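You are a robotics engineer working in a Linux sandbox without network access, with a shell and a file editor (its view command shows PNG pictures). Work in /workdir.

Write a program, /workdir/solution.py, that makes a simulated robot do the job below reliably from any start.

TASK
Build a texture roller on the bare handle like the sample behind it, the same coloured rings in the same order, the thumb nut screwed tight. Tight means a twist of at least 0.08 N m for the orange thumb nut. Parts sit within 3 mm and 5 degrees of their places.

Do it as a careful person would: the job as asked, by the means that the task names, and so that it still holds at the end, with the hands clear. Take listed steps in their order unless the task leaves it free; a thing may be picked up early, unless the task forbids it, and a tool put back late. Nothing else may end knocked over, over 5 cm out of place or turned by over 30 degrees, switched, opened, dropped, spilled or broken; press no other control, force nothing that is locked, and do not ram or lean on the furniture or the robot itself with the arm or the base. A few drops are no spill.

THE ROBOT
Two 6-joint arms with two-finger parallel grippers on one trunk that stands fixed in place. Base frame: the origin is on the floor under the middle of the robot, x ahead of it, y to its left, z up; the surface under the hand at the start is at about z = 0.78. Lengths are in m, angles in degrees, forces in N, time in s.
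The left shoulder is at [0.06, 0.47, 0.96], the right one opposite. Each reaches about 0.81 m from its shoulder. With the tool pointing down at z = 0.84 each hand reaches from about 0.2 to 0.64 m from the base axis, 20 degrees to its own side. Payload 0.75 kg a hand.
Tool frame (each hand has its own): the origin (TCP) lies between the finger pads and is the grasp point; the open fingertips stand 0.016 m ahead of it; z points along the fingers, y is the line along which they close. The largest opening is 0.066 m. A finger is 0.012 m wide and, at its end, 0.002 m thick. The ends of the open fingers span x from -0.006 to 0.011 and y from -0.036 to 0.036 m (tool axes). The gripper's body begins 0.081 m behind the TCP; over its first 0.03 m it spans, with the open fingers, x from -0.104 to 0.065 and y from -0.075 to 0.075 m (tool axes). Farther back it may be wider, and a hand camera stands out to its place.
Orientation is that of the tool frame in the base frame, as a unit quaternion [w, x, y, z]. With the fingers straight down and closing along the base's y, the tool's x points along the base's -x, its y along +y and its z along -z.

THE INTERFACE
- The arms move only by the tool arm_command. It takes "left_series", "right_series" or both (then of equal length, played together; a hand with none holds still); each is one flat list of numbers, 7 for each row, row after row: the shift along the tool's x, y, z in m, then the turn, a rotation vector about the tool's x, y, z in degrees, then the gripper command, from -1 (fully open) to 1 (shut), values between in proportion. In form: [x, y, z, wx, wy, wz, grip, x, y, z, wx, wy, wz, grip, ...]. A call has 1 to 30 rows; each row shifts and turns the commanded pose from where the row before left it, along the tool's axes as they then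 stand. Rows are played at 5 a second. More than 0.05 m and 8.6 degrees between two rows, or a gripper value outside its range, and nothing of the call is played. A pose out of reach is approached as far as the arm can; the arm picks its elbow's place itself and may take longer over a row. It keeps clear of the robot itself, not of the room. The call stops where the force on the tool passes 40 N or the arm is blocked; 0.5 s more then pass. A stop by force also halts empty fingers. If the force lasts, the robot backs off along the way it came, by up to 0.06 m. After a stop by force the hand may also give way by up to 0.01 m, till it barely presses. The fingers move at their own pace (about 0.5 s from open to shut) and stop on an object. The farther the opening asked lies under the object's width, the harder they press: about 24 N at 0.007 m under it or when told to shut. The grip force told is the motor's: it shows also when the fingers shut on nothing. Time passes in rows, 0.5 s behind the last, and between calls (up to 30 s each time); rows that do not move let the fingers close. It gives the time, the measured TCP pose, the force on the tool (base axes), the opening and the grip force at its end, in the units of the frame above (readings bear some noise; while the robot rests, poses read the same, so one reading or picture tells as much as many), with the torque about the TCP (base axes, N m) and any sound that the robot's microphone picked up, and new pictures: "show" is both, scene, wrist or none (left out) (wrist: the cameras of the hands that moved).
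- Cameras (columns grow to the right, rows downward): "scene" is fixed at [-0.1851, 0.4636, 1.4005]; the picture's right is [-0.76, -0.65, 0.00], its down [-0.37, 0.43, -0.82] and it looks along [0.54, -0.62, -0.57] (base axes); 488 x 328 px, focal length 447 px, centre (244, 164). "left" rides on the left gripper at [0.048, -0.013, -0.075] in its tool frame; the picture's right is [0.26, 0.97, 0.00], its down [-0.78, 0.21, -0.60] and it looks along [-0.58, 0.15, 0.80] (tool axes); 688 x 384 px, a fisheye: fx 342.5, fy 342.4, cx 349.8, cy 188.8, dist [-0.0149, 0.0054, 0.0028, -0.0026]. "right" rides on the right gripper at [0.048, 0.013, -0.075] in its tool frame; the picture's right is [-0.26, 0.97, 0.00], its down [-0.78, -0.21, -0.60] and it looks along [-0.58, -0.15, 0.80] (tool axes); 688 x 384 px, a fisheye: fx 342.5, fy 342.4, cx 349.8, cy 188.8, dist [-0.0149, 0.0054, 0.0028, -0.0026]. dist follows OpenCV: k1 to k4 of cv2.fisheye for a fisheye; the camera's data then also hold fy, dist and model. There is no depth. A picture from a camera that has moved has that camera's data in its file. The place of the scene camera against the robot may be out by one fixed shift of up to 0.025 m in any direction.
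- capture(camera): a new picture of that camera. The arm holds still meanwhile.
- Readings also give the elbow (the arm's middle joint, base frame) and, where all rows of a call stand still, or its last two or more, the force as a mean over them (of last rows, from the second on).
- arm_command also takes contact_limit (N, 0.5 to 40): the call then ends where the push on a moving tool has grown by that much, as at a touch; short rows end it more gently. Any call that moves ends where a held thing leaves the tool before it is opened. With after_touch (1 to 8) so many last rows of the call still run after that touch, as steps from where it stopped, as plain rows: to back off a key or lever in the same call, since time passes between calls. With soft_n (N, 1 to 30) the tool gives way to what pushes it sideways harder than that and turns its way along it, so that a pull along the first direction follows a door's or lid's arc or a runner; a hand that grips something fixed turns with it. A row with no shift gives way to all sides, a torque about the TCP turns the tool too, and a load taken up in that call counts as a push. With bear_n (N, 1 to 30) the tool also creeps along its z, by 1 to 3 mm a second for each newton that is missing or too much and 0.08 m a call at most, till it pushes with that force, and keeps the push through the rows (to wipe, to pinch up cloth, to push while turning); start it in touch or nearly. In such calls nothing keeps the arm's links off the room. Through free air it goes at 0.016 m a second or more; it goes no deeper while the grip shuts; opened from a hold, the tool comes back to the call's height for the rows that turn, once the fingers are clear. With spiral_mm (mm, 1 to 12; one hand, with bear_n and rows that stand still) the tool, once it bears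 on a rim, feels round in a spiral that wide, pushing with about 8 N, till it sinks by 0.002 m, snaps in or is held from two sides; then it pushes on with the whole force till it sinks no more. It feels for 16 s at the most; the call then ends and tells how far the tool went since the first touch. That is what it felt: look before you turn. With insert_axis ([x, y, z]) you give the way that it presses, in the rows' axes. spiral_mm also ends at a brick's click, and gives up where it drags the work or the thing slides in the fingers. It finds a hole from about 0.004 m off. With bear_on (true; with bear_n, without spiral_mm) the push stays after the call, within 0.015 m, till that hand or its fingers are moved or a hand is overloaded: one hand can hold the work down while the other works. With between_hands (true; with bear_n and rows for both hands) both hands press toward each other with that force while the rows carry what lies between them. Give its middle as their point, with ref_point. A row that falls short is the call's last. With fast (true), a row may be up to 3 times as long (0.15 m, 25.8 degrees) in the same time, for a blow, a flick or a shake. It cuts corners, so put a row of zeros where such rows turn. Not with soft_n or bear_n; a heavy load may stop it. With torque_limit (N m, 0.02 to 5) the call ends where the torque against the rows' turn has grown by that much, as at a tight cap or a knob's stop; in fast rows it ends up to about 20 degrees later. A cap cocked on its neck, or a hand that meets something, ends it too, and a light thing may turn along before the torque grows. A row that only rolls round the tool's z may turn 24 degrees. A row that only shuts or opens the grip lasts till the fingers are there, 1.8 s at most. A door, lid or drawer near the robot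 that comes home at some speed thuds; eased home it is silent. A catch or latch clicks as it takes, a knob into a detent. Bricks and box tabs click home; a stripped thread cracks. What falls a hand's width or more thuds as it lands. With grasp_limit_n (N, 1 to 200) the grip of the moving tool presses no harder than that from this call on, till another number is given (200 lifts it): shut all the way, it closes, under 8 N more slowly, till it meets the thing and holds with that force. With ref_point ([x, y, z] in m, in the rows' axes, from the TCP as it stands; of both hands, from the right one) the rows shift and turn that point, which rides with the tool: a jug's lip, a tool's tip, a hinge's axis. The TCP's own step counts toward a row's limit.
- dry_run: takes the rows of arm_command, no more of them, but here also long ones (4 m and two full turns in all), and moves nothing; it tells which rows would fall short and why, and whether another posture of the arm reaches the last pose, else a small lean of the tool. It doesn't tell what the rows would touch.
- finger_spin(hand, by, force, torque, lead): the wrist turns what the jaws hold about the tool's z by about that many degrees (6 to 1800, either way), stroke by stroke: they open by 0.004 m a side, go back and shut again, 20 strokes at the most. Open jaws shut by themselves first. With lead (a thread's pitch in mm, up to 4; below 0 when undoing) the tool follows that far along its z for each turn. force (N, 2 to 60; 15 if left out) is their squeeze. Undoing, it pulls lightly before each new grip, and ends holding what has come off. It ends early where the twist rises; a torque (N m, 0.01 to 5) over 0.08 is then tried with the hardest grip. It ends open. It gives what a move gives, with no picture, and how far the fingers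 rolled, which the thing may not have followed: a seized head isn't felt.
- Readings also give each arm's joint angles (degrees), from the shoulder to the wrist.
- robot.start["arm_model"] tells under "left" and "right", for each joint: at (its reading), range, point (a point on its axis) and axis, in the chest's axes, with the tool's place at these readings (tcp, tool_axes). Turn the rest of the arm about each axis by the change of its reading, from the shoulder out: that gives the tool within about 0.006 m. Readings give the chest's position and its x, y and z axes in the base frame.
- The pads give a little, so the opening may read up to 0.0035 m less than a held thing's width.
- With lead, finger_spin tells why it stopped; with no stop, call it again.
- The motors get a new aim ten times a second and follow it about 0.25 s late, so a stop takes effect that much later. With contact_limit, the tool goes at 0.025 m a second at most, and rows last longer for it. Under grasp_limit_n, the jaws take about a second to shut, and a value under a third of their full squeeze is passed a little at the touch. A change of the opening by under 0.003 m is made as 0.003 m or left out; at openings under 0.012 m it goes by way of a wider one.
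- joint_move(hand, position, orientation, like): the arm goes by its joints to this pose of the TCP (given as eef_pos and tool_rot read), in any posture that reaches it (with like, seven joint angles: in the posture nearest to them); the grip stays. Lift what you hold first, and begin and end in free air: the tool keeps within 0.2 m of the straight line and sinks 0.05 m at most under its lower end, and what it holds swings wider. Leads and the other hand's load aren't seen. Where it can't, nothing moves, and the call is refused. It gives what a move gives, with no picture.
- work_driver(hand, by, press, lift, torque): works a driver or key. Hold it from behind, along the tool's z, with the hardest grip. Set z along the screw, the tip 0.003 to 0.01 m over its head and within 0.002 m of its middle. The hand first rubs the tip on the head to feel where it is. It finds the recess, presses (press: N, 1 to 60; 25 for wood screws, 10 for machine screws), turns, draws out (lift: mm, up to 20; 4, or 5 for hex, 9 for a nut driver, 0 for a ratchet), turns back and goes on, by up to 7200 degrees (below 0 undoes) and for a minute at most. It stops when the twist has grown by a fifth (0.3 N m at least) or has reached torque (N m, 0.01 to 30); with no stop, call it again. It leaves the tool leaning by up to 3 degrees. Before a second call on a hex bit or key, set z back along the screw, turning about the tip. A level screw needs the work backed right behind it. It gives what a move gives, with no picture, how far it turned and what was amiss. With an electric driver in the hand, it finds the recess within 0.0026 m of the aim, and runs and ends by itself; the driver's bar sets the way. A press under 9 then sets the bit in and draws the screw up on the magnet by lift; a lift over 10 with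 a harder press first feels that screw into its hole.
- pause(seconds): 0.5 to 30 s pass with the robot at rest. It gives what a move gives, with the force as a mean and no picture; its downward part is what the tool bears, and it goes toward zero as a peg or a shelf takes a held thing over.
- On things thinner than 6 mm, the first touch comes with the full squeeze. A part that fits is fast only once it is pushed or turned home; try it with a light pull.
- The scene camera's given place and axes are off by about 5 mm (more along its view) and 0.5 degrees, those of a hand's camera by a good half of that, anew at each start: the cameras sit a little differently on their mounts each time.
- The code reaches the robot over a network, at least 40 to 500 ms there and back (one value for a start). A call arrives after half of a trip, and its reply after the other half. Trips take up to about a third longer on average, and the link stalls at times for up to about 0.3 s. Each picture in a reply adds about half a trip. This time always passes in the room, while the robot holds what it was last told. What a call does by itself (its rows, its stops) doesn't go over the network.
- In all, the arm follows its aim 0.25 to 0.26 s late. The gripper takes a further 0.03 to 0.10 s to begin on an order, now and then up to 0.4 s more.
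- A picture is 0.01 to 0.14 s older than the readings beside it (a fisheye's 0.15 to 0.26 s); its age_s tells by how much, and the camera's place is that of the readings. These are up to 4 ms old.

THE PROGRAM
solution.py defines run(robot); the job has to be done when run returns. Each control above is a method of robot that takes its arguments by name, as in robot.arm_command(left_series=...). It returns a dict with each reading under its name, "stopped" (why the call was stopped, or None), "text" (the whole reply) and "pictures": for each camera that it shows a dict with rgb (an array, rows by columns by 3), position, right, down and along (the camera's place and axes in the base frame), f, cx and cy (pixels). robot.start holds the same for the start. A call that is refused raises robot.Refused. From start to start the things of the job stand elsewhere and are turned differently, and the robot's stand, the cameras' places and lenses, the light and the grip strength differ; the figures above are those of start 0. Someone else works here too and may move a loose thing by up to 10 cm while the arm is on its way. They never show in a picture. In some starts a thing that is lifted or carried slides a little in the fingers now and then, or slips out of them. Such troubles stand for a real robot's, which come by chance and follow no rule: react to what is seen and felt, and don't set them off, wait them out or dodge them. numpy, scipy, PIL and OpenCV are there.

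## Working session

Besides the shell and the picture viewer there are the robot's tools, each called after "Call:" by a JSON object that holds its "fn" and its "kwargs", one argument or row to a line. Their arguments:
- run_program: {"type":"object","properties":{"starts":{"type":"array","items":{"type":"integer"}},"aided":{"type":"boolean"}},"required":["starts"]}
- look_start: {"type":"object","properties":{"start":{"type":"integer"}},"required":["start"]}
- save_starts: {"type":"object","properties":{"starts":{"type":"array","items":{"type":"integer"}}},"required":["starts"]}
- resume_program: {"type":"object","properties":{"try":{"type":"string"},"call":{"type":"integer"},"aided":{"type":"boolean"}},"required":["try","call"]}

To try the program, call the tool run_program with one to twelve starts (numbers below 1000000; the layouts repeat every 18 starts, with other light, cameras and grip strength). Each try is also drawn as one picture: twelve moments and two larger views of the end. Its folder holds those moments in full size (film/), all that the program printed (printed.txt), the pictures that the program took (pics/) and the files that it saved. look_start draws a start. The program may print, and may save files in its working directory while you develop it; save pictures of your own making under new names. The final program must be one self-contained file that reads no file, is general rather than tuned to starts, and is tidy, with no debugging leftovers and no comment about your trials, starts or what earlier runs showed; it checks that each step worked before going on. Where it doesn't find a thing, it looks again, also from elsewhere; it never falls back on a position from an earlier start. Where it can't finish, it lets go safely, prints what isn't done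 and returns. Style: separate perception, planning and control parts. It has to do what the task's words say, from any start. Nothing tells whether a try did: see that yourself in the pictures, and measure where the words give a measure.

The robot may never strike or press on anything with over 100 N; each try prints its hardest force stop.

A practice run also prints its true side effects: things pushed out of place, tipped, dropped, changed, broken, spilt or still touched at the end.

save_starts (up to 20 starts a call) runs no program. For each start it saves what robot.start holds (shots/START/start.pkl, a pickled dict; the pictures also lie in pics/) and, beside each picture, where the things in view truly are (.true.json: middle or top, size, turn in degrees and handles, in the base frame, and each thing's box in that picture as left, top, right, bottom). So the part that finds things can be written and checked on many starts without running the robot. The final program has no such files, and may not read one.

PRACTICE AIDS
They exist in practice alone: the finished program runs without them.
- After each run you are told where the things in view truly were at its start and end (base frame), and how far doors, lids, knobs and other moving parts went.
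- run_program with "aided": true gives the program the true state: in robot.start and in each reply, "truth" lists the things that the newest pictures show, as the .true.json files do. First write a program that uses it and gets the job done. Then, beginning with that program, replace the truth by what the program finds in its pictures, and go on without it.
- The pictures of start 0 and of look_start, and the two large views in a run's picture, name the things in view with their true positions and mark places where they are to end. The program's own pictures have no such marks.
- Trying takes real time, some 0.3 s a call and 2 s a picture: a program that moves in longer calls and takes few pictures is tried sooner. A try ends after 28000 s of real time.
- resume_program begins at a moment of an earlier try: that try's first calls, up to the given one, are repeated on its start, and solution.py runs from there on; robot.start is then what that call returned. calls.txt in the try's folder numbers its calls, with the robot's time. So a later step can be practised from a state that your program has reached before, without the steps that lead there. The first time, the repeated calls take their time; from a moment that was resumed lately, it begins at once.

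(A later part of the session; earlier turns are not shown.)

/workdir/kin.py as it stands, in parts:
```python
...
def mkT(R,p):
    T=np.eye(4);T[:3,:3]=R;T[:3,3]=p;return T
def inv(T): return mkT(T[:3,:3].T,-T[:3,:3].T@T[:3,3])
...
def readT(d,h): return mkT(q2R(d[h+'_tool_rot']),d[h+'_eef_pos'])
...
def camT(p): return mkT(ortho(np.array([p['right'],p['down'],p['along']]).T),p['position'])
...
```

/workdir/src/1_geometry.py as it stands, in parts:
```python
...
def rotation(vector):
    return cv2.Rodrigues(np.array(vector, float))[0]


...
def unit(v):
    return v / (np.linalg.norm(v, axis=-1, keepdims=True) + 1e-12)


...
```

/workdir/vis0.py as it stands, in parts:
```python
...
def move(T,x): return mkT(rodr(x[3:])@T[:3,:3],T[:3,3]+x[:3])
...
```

View /workdir/v/a.png

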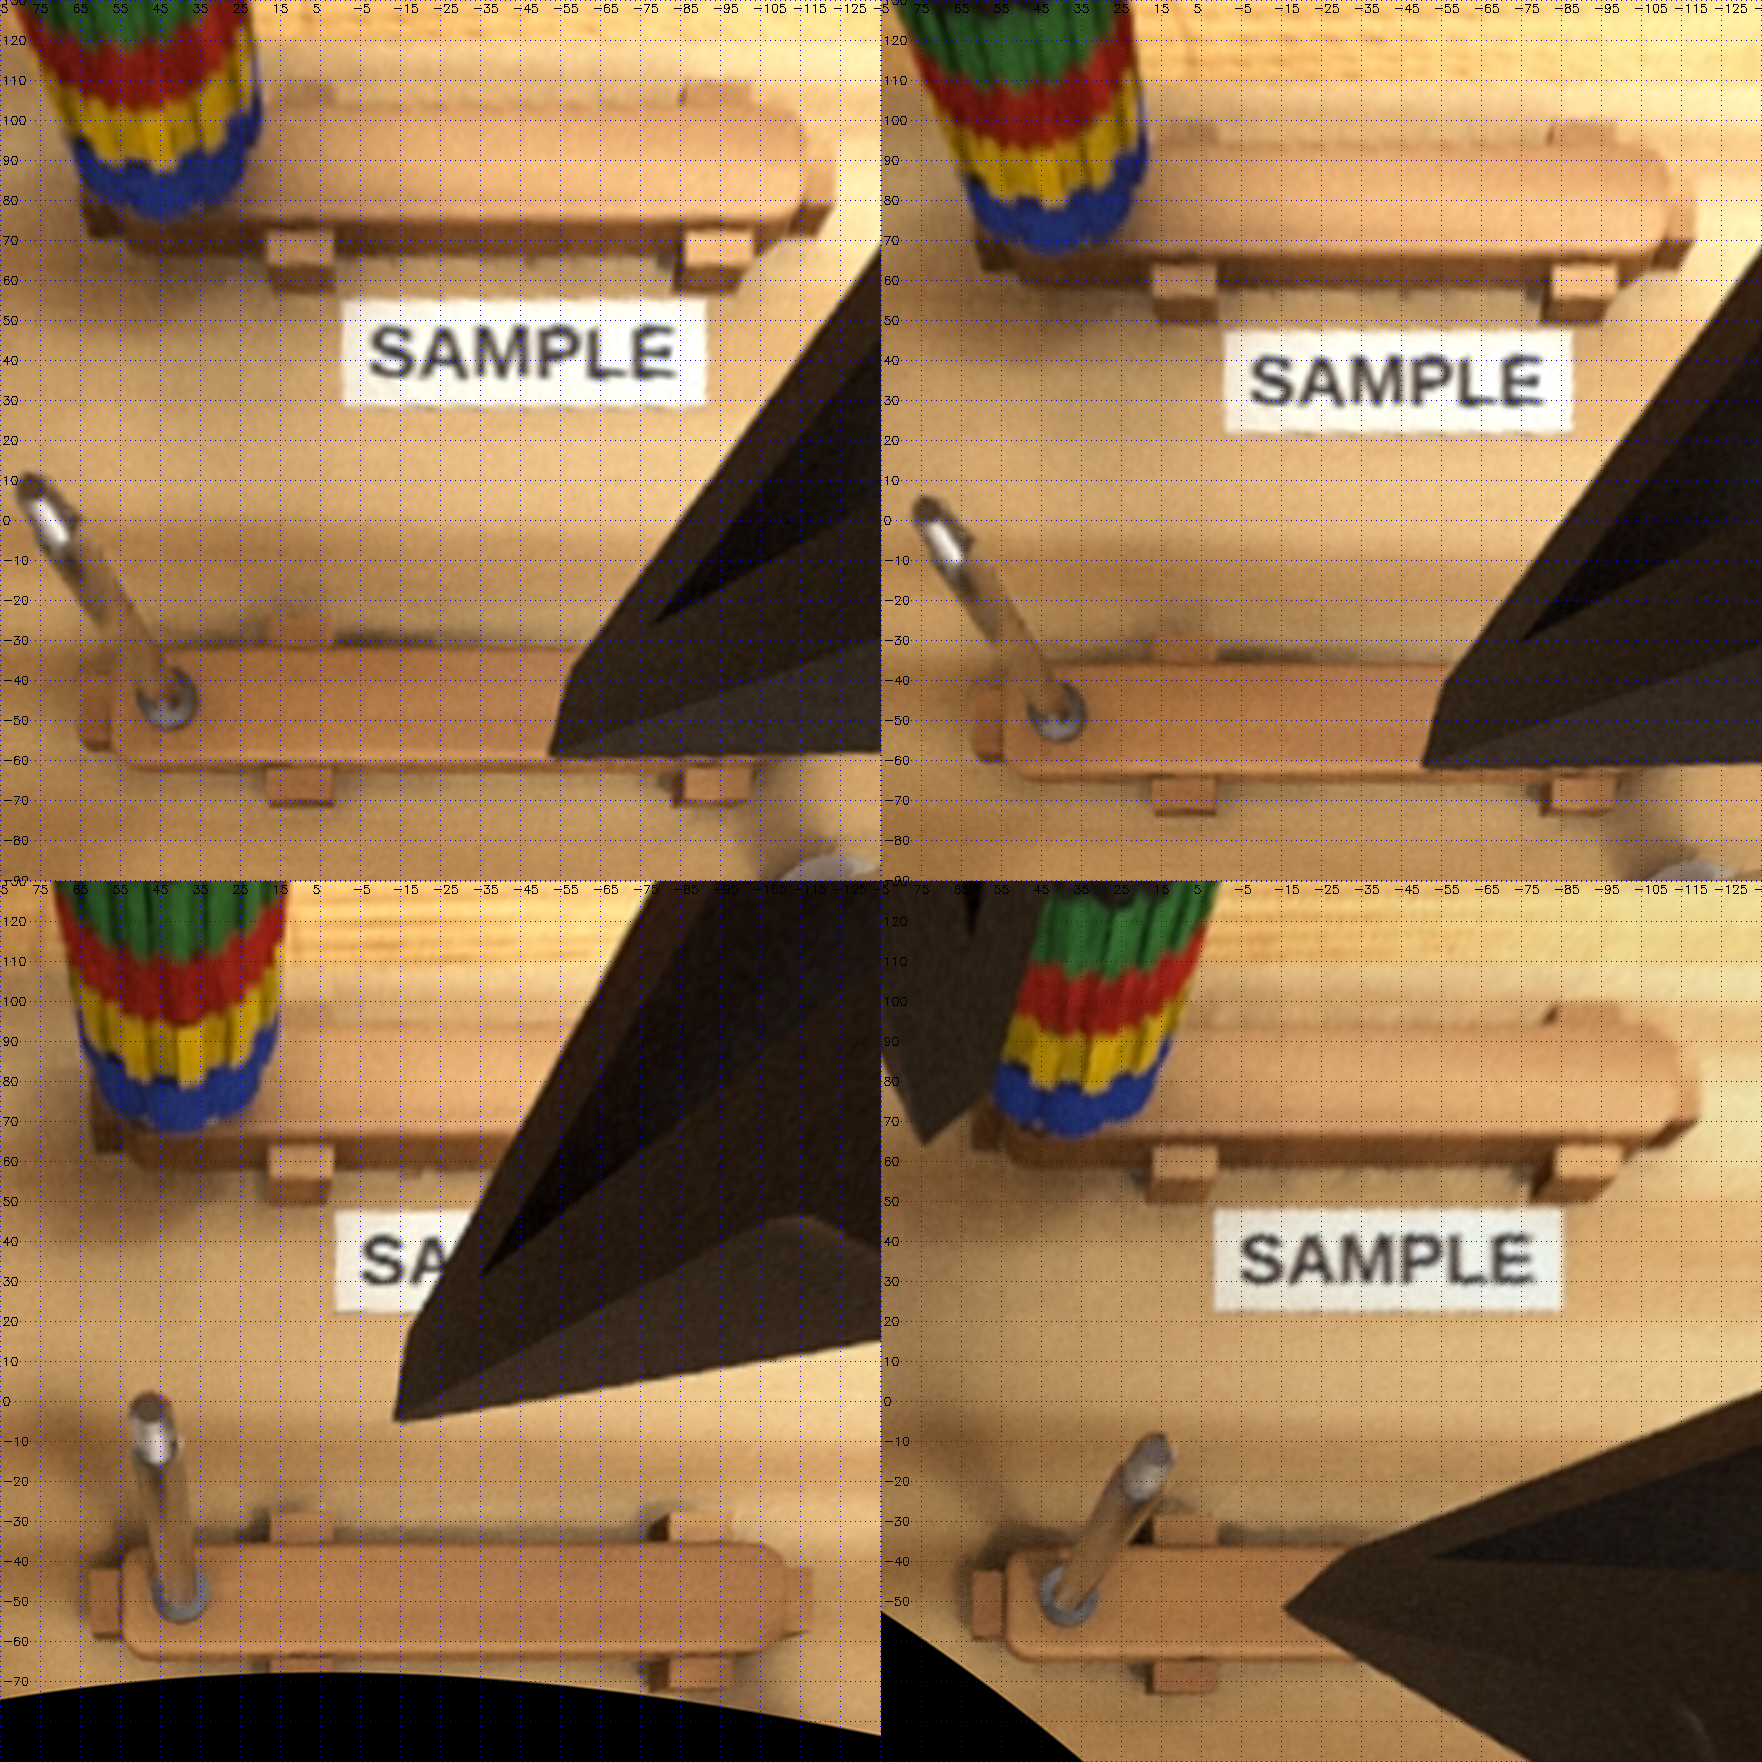

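```bash
cd /workdir && cat > src/2_shapes.py <<'E'


# ----------------------------------------------------------------------------
# Shapes of the things, each a few prisms along its own z (sizes in mm)
# ----------------------------------------------------------------------------

def circle(diameter, sides=48):
    angles = np.arange(sides) * 2 * np.pi / sides
    return diameter / 2 * np.c_[np.cos(angles), np.sin(angles)]


def rectangle(width, length):
    return np.array([[1, 1], [-1, 1], [-1, -1], [1, -1]]) * [width / 2, length / 2]


def rounded_bar(width, length, head_radius, tail_radius):
    corners = []
    for k, (sx, sy) in enumerate([(1, 1), (-1, 1), (-1, -1), (1, -1)]):
        radius = head_radius if sy > 0 else tail_radius
        angles = (k + np.linspace(0, 1, 6)) * np.pi / 2
        middle = [sx * (width / 2 - radius), sy * (length / 2 - radius)]
        corners.append(middle + radius * np.c_[np.cos(angles), np.sin(angles)])
    return np.vstack(corners)


def toothed(teeth, profile):
    """An outline that repeats a profile of (fraction of the pitch, radius)."""
    fractions, radii = np.array(profile).T
    angles = (np.arange(teeth)[:, None] + fractions).ravel() * 2 * np.pi / teeth
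    return np.tile(radii, teeth)[:, None] * np.c_[np.cos(angles), np.sin(angles)]


class Prism:
    """A solid with an optional hole. It gives points on its edges and tells what it hides."""

    GRID = 0.25 * MM

    def __init__(self, outline, bottom, top, hole=None, at=(0, 0), colour=None, step=1.0, weight=1.0):
        self.outline = (outline + at) * MM
        self.hole = None if hole is None else (hole + at) * MM
        self.bottom, self.top = bottom * MM, top * MM
        self.colour, self.step, self.weight = colour, step * MM, weight
        self.low = np.r_[self.outline.min(0), self.bottom]
        self.high = np.r_[self.outline.max(0), self.top]
        self.solid = self._cross_section() if top - bottom > 1 else None

    def _cross_section(self):
        size = np.ceil((self.high - self.low)[:2] / self.GRID).astype(int) + 1
        section = np.zeros(size[::-1], np.uint8)
        for polygon, value in ((self.outline, 1), (self.hole, 0)):
            if polygon is not None:
                corners = np.round((polygon - self.low[:2]) / self.GRID * 16).astype(np.int32)
                cv2.fillPoly(section, [corners], value, shift=4)
        return cv2.erode(section, np.ones((3, 3)), borderValue=0).astype(bool)

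    def edges(self):
        """Rows of: point, direction, the normals of the two faces, and whether the crease shows."""
        rows = []
        for polygon in [self.outline] + ([] if self.hole is None else [self.hole[::-1]]):
            sides = np.roll(polygon, -1, 0) - polygon
            lengths = np.linalg.norm(sides, axis=1)
            along = np.c_[unit(sides), np.zeros(len(sides))]
            normals = np.cross(along, UP)
            ends = np.cumsum(lengths)
            count = int(ends[-1] / self.step)
            runs = (np.arange(count) + 0.5) * ends[-1] / count
            side = np.searchsorted(ends, runs)
            left = ends[side] - runs
            clear = (lengths[side] < 5 * MM) | (np.minimum(left, lengths[side] - left) > 0.6 * MM)
            side, left = side[clear], left[clear]
            points = polygon[side] + along[side, :2] * (lengths[side] - left)[:, None]
            ones = np.ones((len(side), 1))
            rows.append(np.c_[points, ones * self.top, along[side], normals[side], ones * UP, ones])
            if self.solid is None:
                continue
            rows.append(np.c_[points, ones * self.bottom, along[side], normals[side], ones * -UP, ones])
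            ones = np.ones((len(polygon), 1))
            for z in np.arange(self.bottom + self.step, self.top - 0.4 * self.step, self.step):
                rows.append(np.c_[polygon, ones * z, ones * UP, normals, np.roll(normals, 1, 0),
                                  ones * (len(polygon) == 4)])
        return np.vstack(rows)

    def skin(self):
        """Rows of: a point on the surface away from the edges, and its normal."""
        middle = (self.low + self.high)[:2] / 2
        ring = circle(2, 12) @ rotation(UP * 0.26)[:2, :2]
        reach = np.abs(self.outline - middle).max(0).min()
        inner = 0 if self.hole is None else np.linalg.norm(self.hole - middle, axis=1).max()
        ones = np.ones((len(ring), 1))
        face = middle + ring * (reach * 0.9 + inner) / 2
        wall = middle + ring * reach / (np.abs(ring).max(1, keepdims=True) if len(self.outline) == 4 else 1)
        rows = [np.c_[face, ones * self.top, ones * UP], np.c_[face, ones * self.bottom, ones * -UP]]
        for share in (0.35, 0.65) if self.top - self.bottom > 8 * MM else ():
            rows.append(np.c_[wall, ones * (self.bottom + share * (self.top - self.bottom)), ring, 0 * ones])
        return np.vstack(rows)

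    def hides(self, points, eye):
        """Which of the points, given in this prism's frame, it hides from the eye."""
        hidden = np.zeros(len(points), bool)
        if self.solid is None:
            return hidden
        rays = eye - points + 1e-12
        shrink = np.array([0, 0, 0.3 * MM])
        a, b = (self.low + shrink - points) / rays, (self.high - shrink - points) / rays
        enter, leave = np.maximum(np.minimum(a, b).max(1), 0), np.minimum(np.maximum(a, b).min(1), 1)
        met = np.nonzero(leave > enter)[0]
        t = enter[met, None] + (leave - enter)[met, None] * np.linspace(0.02, 0.98, 12)
        cells = np.round((points[met, None, :2] + t[..., None] * rays[met, None, :2] - self.low[:2]) / self.GRID)
        cells = np.clip(cells.astype(int), 0, np.array(self.solid.shape[::-1]) - 1)
        hidden[met] = self.solid[cells[..., 1], cells[..., 0]].any(1)
        return hidden


class Shape:
    def __init__(self, prisms):
        self.prisms = prisms
        edges = [prism.edges() for prism in prisms]
        self.edges = np.vstack(edges)
        self.steps = np.concatenate([np.full(len(e), p.step) for e, p in zip(edges, prisms)])
        self.weights = np.concatenate([np.full(len(e), p.weight) for e, p in zip(edges, prisms)])
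        self.ranks = np.random.default_rng(0).permutation(len(self.edges)) / len(self.edges)
        skins = [(prism.skin(), prism.colour) for prism in prisms if prism.colour]
        self.skin = np.vstack([np.zeros((0, 6))] + [skin for skin, _ in skins])
        self.colours = np.array([colour for skin, colour in skins for _ in skin])
        low, high = np.min([p.low for p in prisms], 0), np.max([p.high for p in prisms], 0)
        self.middle, self.radius = (low + high) / 2, np.linalg.norm(high - low) / 2
        self.width, self.height = (high - low)[:2].max(), high[2]


def square_teeth(root, tip):
    return [(0, root), (0.08, tip), (0.29, tip), (0.5, tip), (0.58, root), (0.79, root)]


RING_OUTLINES = {
    'green': toothed(20, square_teeth(21.0, 23.0)),
    'yellow': toothed(12, square_teeth(20.5, 23.0)),
    'purple': toothed(8, square_teeth(20.5, 23.0)),
    'red': toothed(28, [(0, 23.0), (0.5, 21.0)]),
    'black': toothed(16, [(k / 8, 21.7 + 1.25 * np.cos(k * np.pi / 4)) for k in range(8)]),
    'blue': toothed(8, [(k / 8, 20.6 + 2.4 * abs(np.cos(k * np.pi / 8))) for k in range(8)]),
}
DIM = dict(ring=1.0, ring_h=12, hole=16.8, flange=36, flange_h=4, core=16, core_h=65, bore=8.8, disc=36, disc_h=5,
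           disc_hole=8.6, washer=20, washer_h=3, washer_hole=8.6, nut=26, nut_h=14, bar_h=13, collar=14, collar_h=18,
           shaft=8, shaft_h=91, tip=6, tip_h=102, bar_w=28, bar_l=165, bar_y=-67.5, label_x=42, label_y=-46, label_w=27,
           label_l=90, label_z=0.2, s_ring=23, s_disc=84, s_nut=92, s_x=78, s_y=40, cleat_x=18.5, cleat_y1=-30,
           cleat_y2=-128, cleat_e1=19, cleat_e2=-154.5, cleat_h=10, board_w=240, board_l=540)


def catalogue(d, order):
    def ring(colour, bottom=0.0, hole=rectangle(d['hole'], d['hole'])):
        return Prism(RING_OUTLINES[colour] * d['ring'], bottom, bottom + d['ring_h'], hole, colour=colour, step=0.8)

    def bar(at=(0, 0)):
        return Prism(rounded_bar(d['bar_w'], d['bar_l'], 7, 13), 0, d['bar_h'], at=np.add(at, (0, d['bar_y'])), step=2, weight=0.3)

    shapes = {colour: Shape([ring(colour)]) for colour in RING_OUTLINES}
    bore = rectangle(d['bore'], d['bore'])
    shapes['core'] = Shape([Prism(circle(d['flange']), 0, d['flange_h'], bore, colour='white'),
                            Prism(rectangle(d['core'], d['core']), d['flange_h'], d['core_h'], bore, colour='white')])
    shapes['disc'] = Shape([Prism(circle(d['disc']), 0, d['disc_h'], circle(d['disc_hole']), colour='white', step=0.8)])
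    shapes['washer'] = Shape([Prism(circle(d['washer']), 0, d['washer_h'], circle(d['washer_hole']), step=0.6)])
    shapes['nut'] = Shape([Prism(circle(d['nut']), 0, d['nut_h'], colour='orange', step=0.8)])
    shapes['handle'] = Shape([bar(), Prism(circle(d['collar']), d['bar_h'], d['collar_h']),
                              Prism(circle(d['shaft']), d['collar_h'], d['shaft_h'], weight=0.5),
                              Prism(circle(d['tip']), d['shaft_h'], d['tip_h'], step=0.6)])
    shapes['sample'] = Shape([ring(c, d['s_ring'] + k * d['ring_h'], None) for k, c in enumerate(order)] + [
        Prism(circle(d['disc']), d['s_disc'], d['s_disc'] + d['disc_h'], colour='white'),
        Prism(circle(d['nut']), d['s_nut'], d['s_nut'] + d['nut_h'], colour='orange')])
    shapes['label'] = Shape([Prism(rectangle(d['label_w'], d['label_l']), 0, d['label_z'], at=(d['label_x'], d['label_y']))])
    cleats = []
    for x in (-50, 78):
        for y in (d['cleat_y1'], d['cleat_y2']):
            cleats += [Prism(rectangle(8, 16), 0, d['cleat_h'], at=(x + s * d['cleat_x'], 40 + y), step=1.5, weight=0.5) for s in (-1, 1)]
        cleats += [Prism(rectangle(16, 8), 0, d['cleat_h'], at=(x, 40 + y), step=1.5, weight=0.5) for y in (d['cleat_e1'], d['cleat_e2'])]
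    shapes['board'] = Shape(cleats + [bar((78, 40)), Prism(rectangle(d['board_w'], d['board_l']), -0.1, 0, step=4, weight=0.3)])
    return shapes
E
cat > fing.py <<'E'
# fit straight finger edges + mounts to silhouettes
from vis0 import *
import pickle
from scipy.optimize import least_squares
np.set_printoptions(linewidth=200,suppress=True,precision=2)
L=pickle.load(open('runs/003_start0/log.pkl','rb'));log=L['log']
def mount(h):
    s=1 if h=='left' else -1
    r=np.array([0.256*s,0.967,0]);a=np.array([-0.577,0.153*s,0.802]);a/=np.linalg.norm(a);r-=a*(a@r);r/=np.linalg.norm(r)
    return mkT(np.array([r,np.cross(a,r),a]).T,[0.0481,-0.0128*s,-0.0748])
X=move(np.eye(4),np.r_[.00305,.00074,-.00349,0,0,0])@mount('left')
def onY(X,uv,y):
    d=rays(uv)@X[:3,:3].T; return (X[:3,3]+d*((y-X[1,3])/d[:,1])[:,None])*1000
print(onY(X,[(244,98),(241,128),(190,250),(140,366)],-.033))
print(onY(X,[(451,148),(440,172),(458,280),(466,384)],.033))
X=mount('left')
print(onY(X,[(244,98),(241,128),(190,250),(140,366)],-.033))
print(onY(X,[(451,148),(440,172),(458,280),(466,384)],.033))
for i in (1,2,3,4,5,6,94,95,96,97,98,99):
    d=log[i];h=d['hand'];print(i,d[h+'_grip_width'],(inv(readT(d,h))@camT(d['pic']))[:3].ravel()*100)
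E
python3 fing.py
```

```text
[[  9.37 -33.    13.29]
 [ -1.19 -33.    14.  ]
 [ -8.61 -33.   -30.69]
 [ -5.72 -33.   -60.88]]
[[  8.32  33.    14.83]
 [ -1.17  33.    14.56]
 [ -8.59  33.   -25.09]
 [-14.91  33.   -51.96]]
[[  7.79 -33.    13.54]
 [ -2.39 -33.    14.23]
 [ -9.55 -33.   -28.88]
 [ -6.76 -33.   -58.01]]
[[  4.56  33.    19.85]
 [ -5.08  33.    19.58]
 [-12.62  33.   -20.73]
 [-19.05  33.   -48.04]]
1 0.0659 [ 25.56 -77.46 -57.85   4.81  96.68  20.49  15.28  -1.35   0.01 -59.83  80.13  -7.46]
2 0.0499 [ 25.55 -77.54 -57.75   4.8   96.68  20.52  15.24  -1.35   0.03 -59.73  80.2   -7.46]
3 0.033 [ 25.58 -77.56 -57.7    4.81  96.67  20.51  15.28  -1.34  -0.02 -59.69  80.23  -7.43]
4 0.017 [ 25.57 -77.45 -57.86   4.81  96.68  20.48  15.31  -1.34  -0.01 -59.85  80.11  -7.43]
5 0.0 [ 25.57 -77.67 -57.56   4.81  96.68  20.5   15.28  -1.36  -0.06 -59.55  80.33  -7.44]
6 0.0659 [ 25.56 -77.65 -57.6    4.81  96.68  20.53  15.23  -1.34   0.   -59.58  80.32  -7.44]
94 0.0659 [-25.71 -77.6  -57.59   4.81  96.64 -20.72 -15.22   1.24  -0.12 -59.57  80.32  -7.51]
95 0.0499 [-25.73 -77.51 -57.7    4.82  96.63 -20.68 -15.32   1.26  -0.06 -59.7   80.22  -7.47]
96 0.033 [-25.73 -77.49 -57.74   4.83  96.63 -20.69 -15.3    1.25  -0.09 -59.73  80.2   -7.47]
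97 0.017 [-25.73 -77.47 -57.76   4.83  96.63 -20.69 -15.3    1.25  -0.1  -59.75  80.19  -7.47]
98 0.0 [-25.73 -77.46 -57.78   4.83  96.63 -20.68 -15.3    1.26  -0.1  -59.77  80.17  -7.47]
99 0.0658 [-25.72 -77.45 -57.8    4.83  96.64 -20.68 -15.29   1.25  -0.11 -59.78  80.16  -7.47]
```

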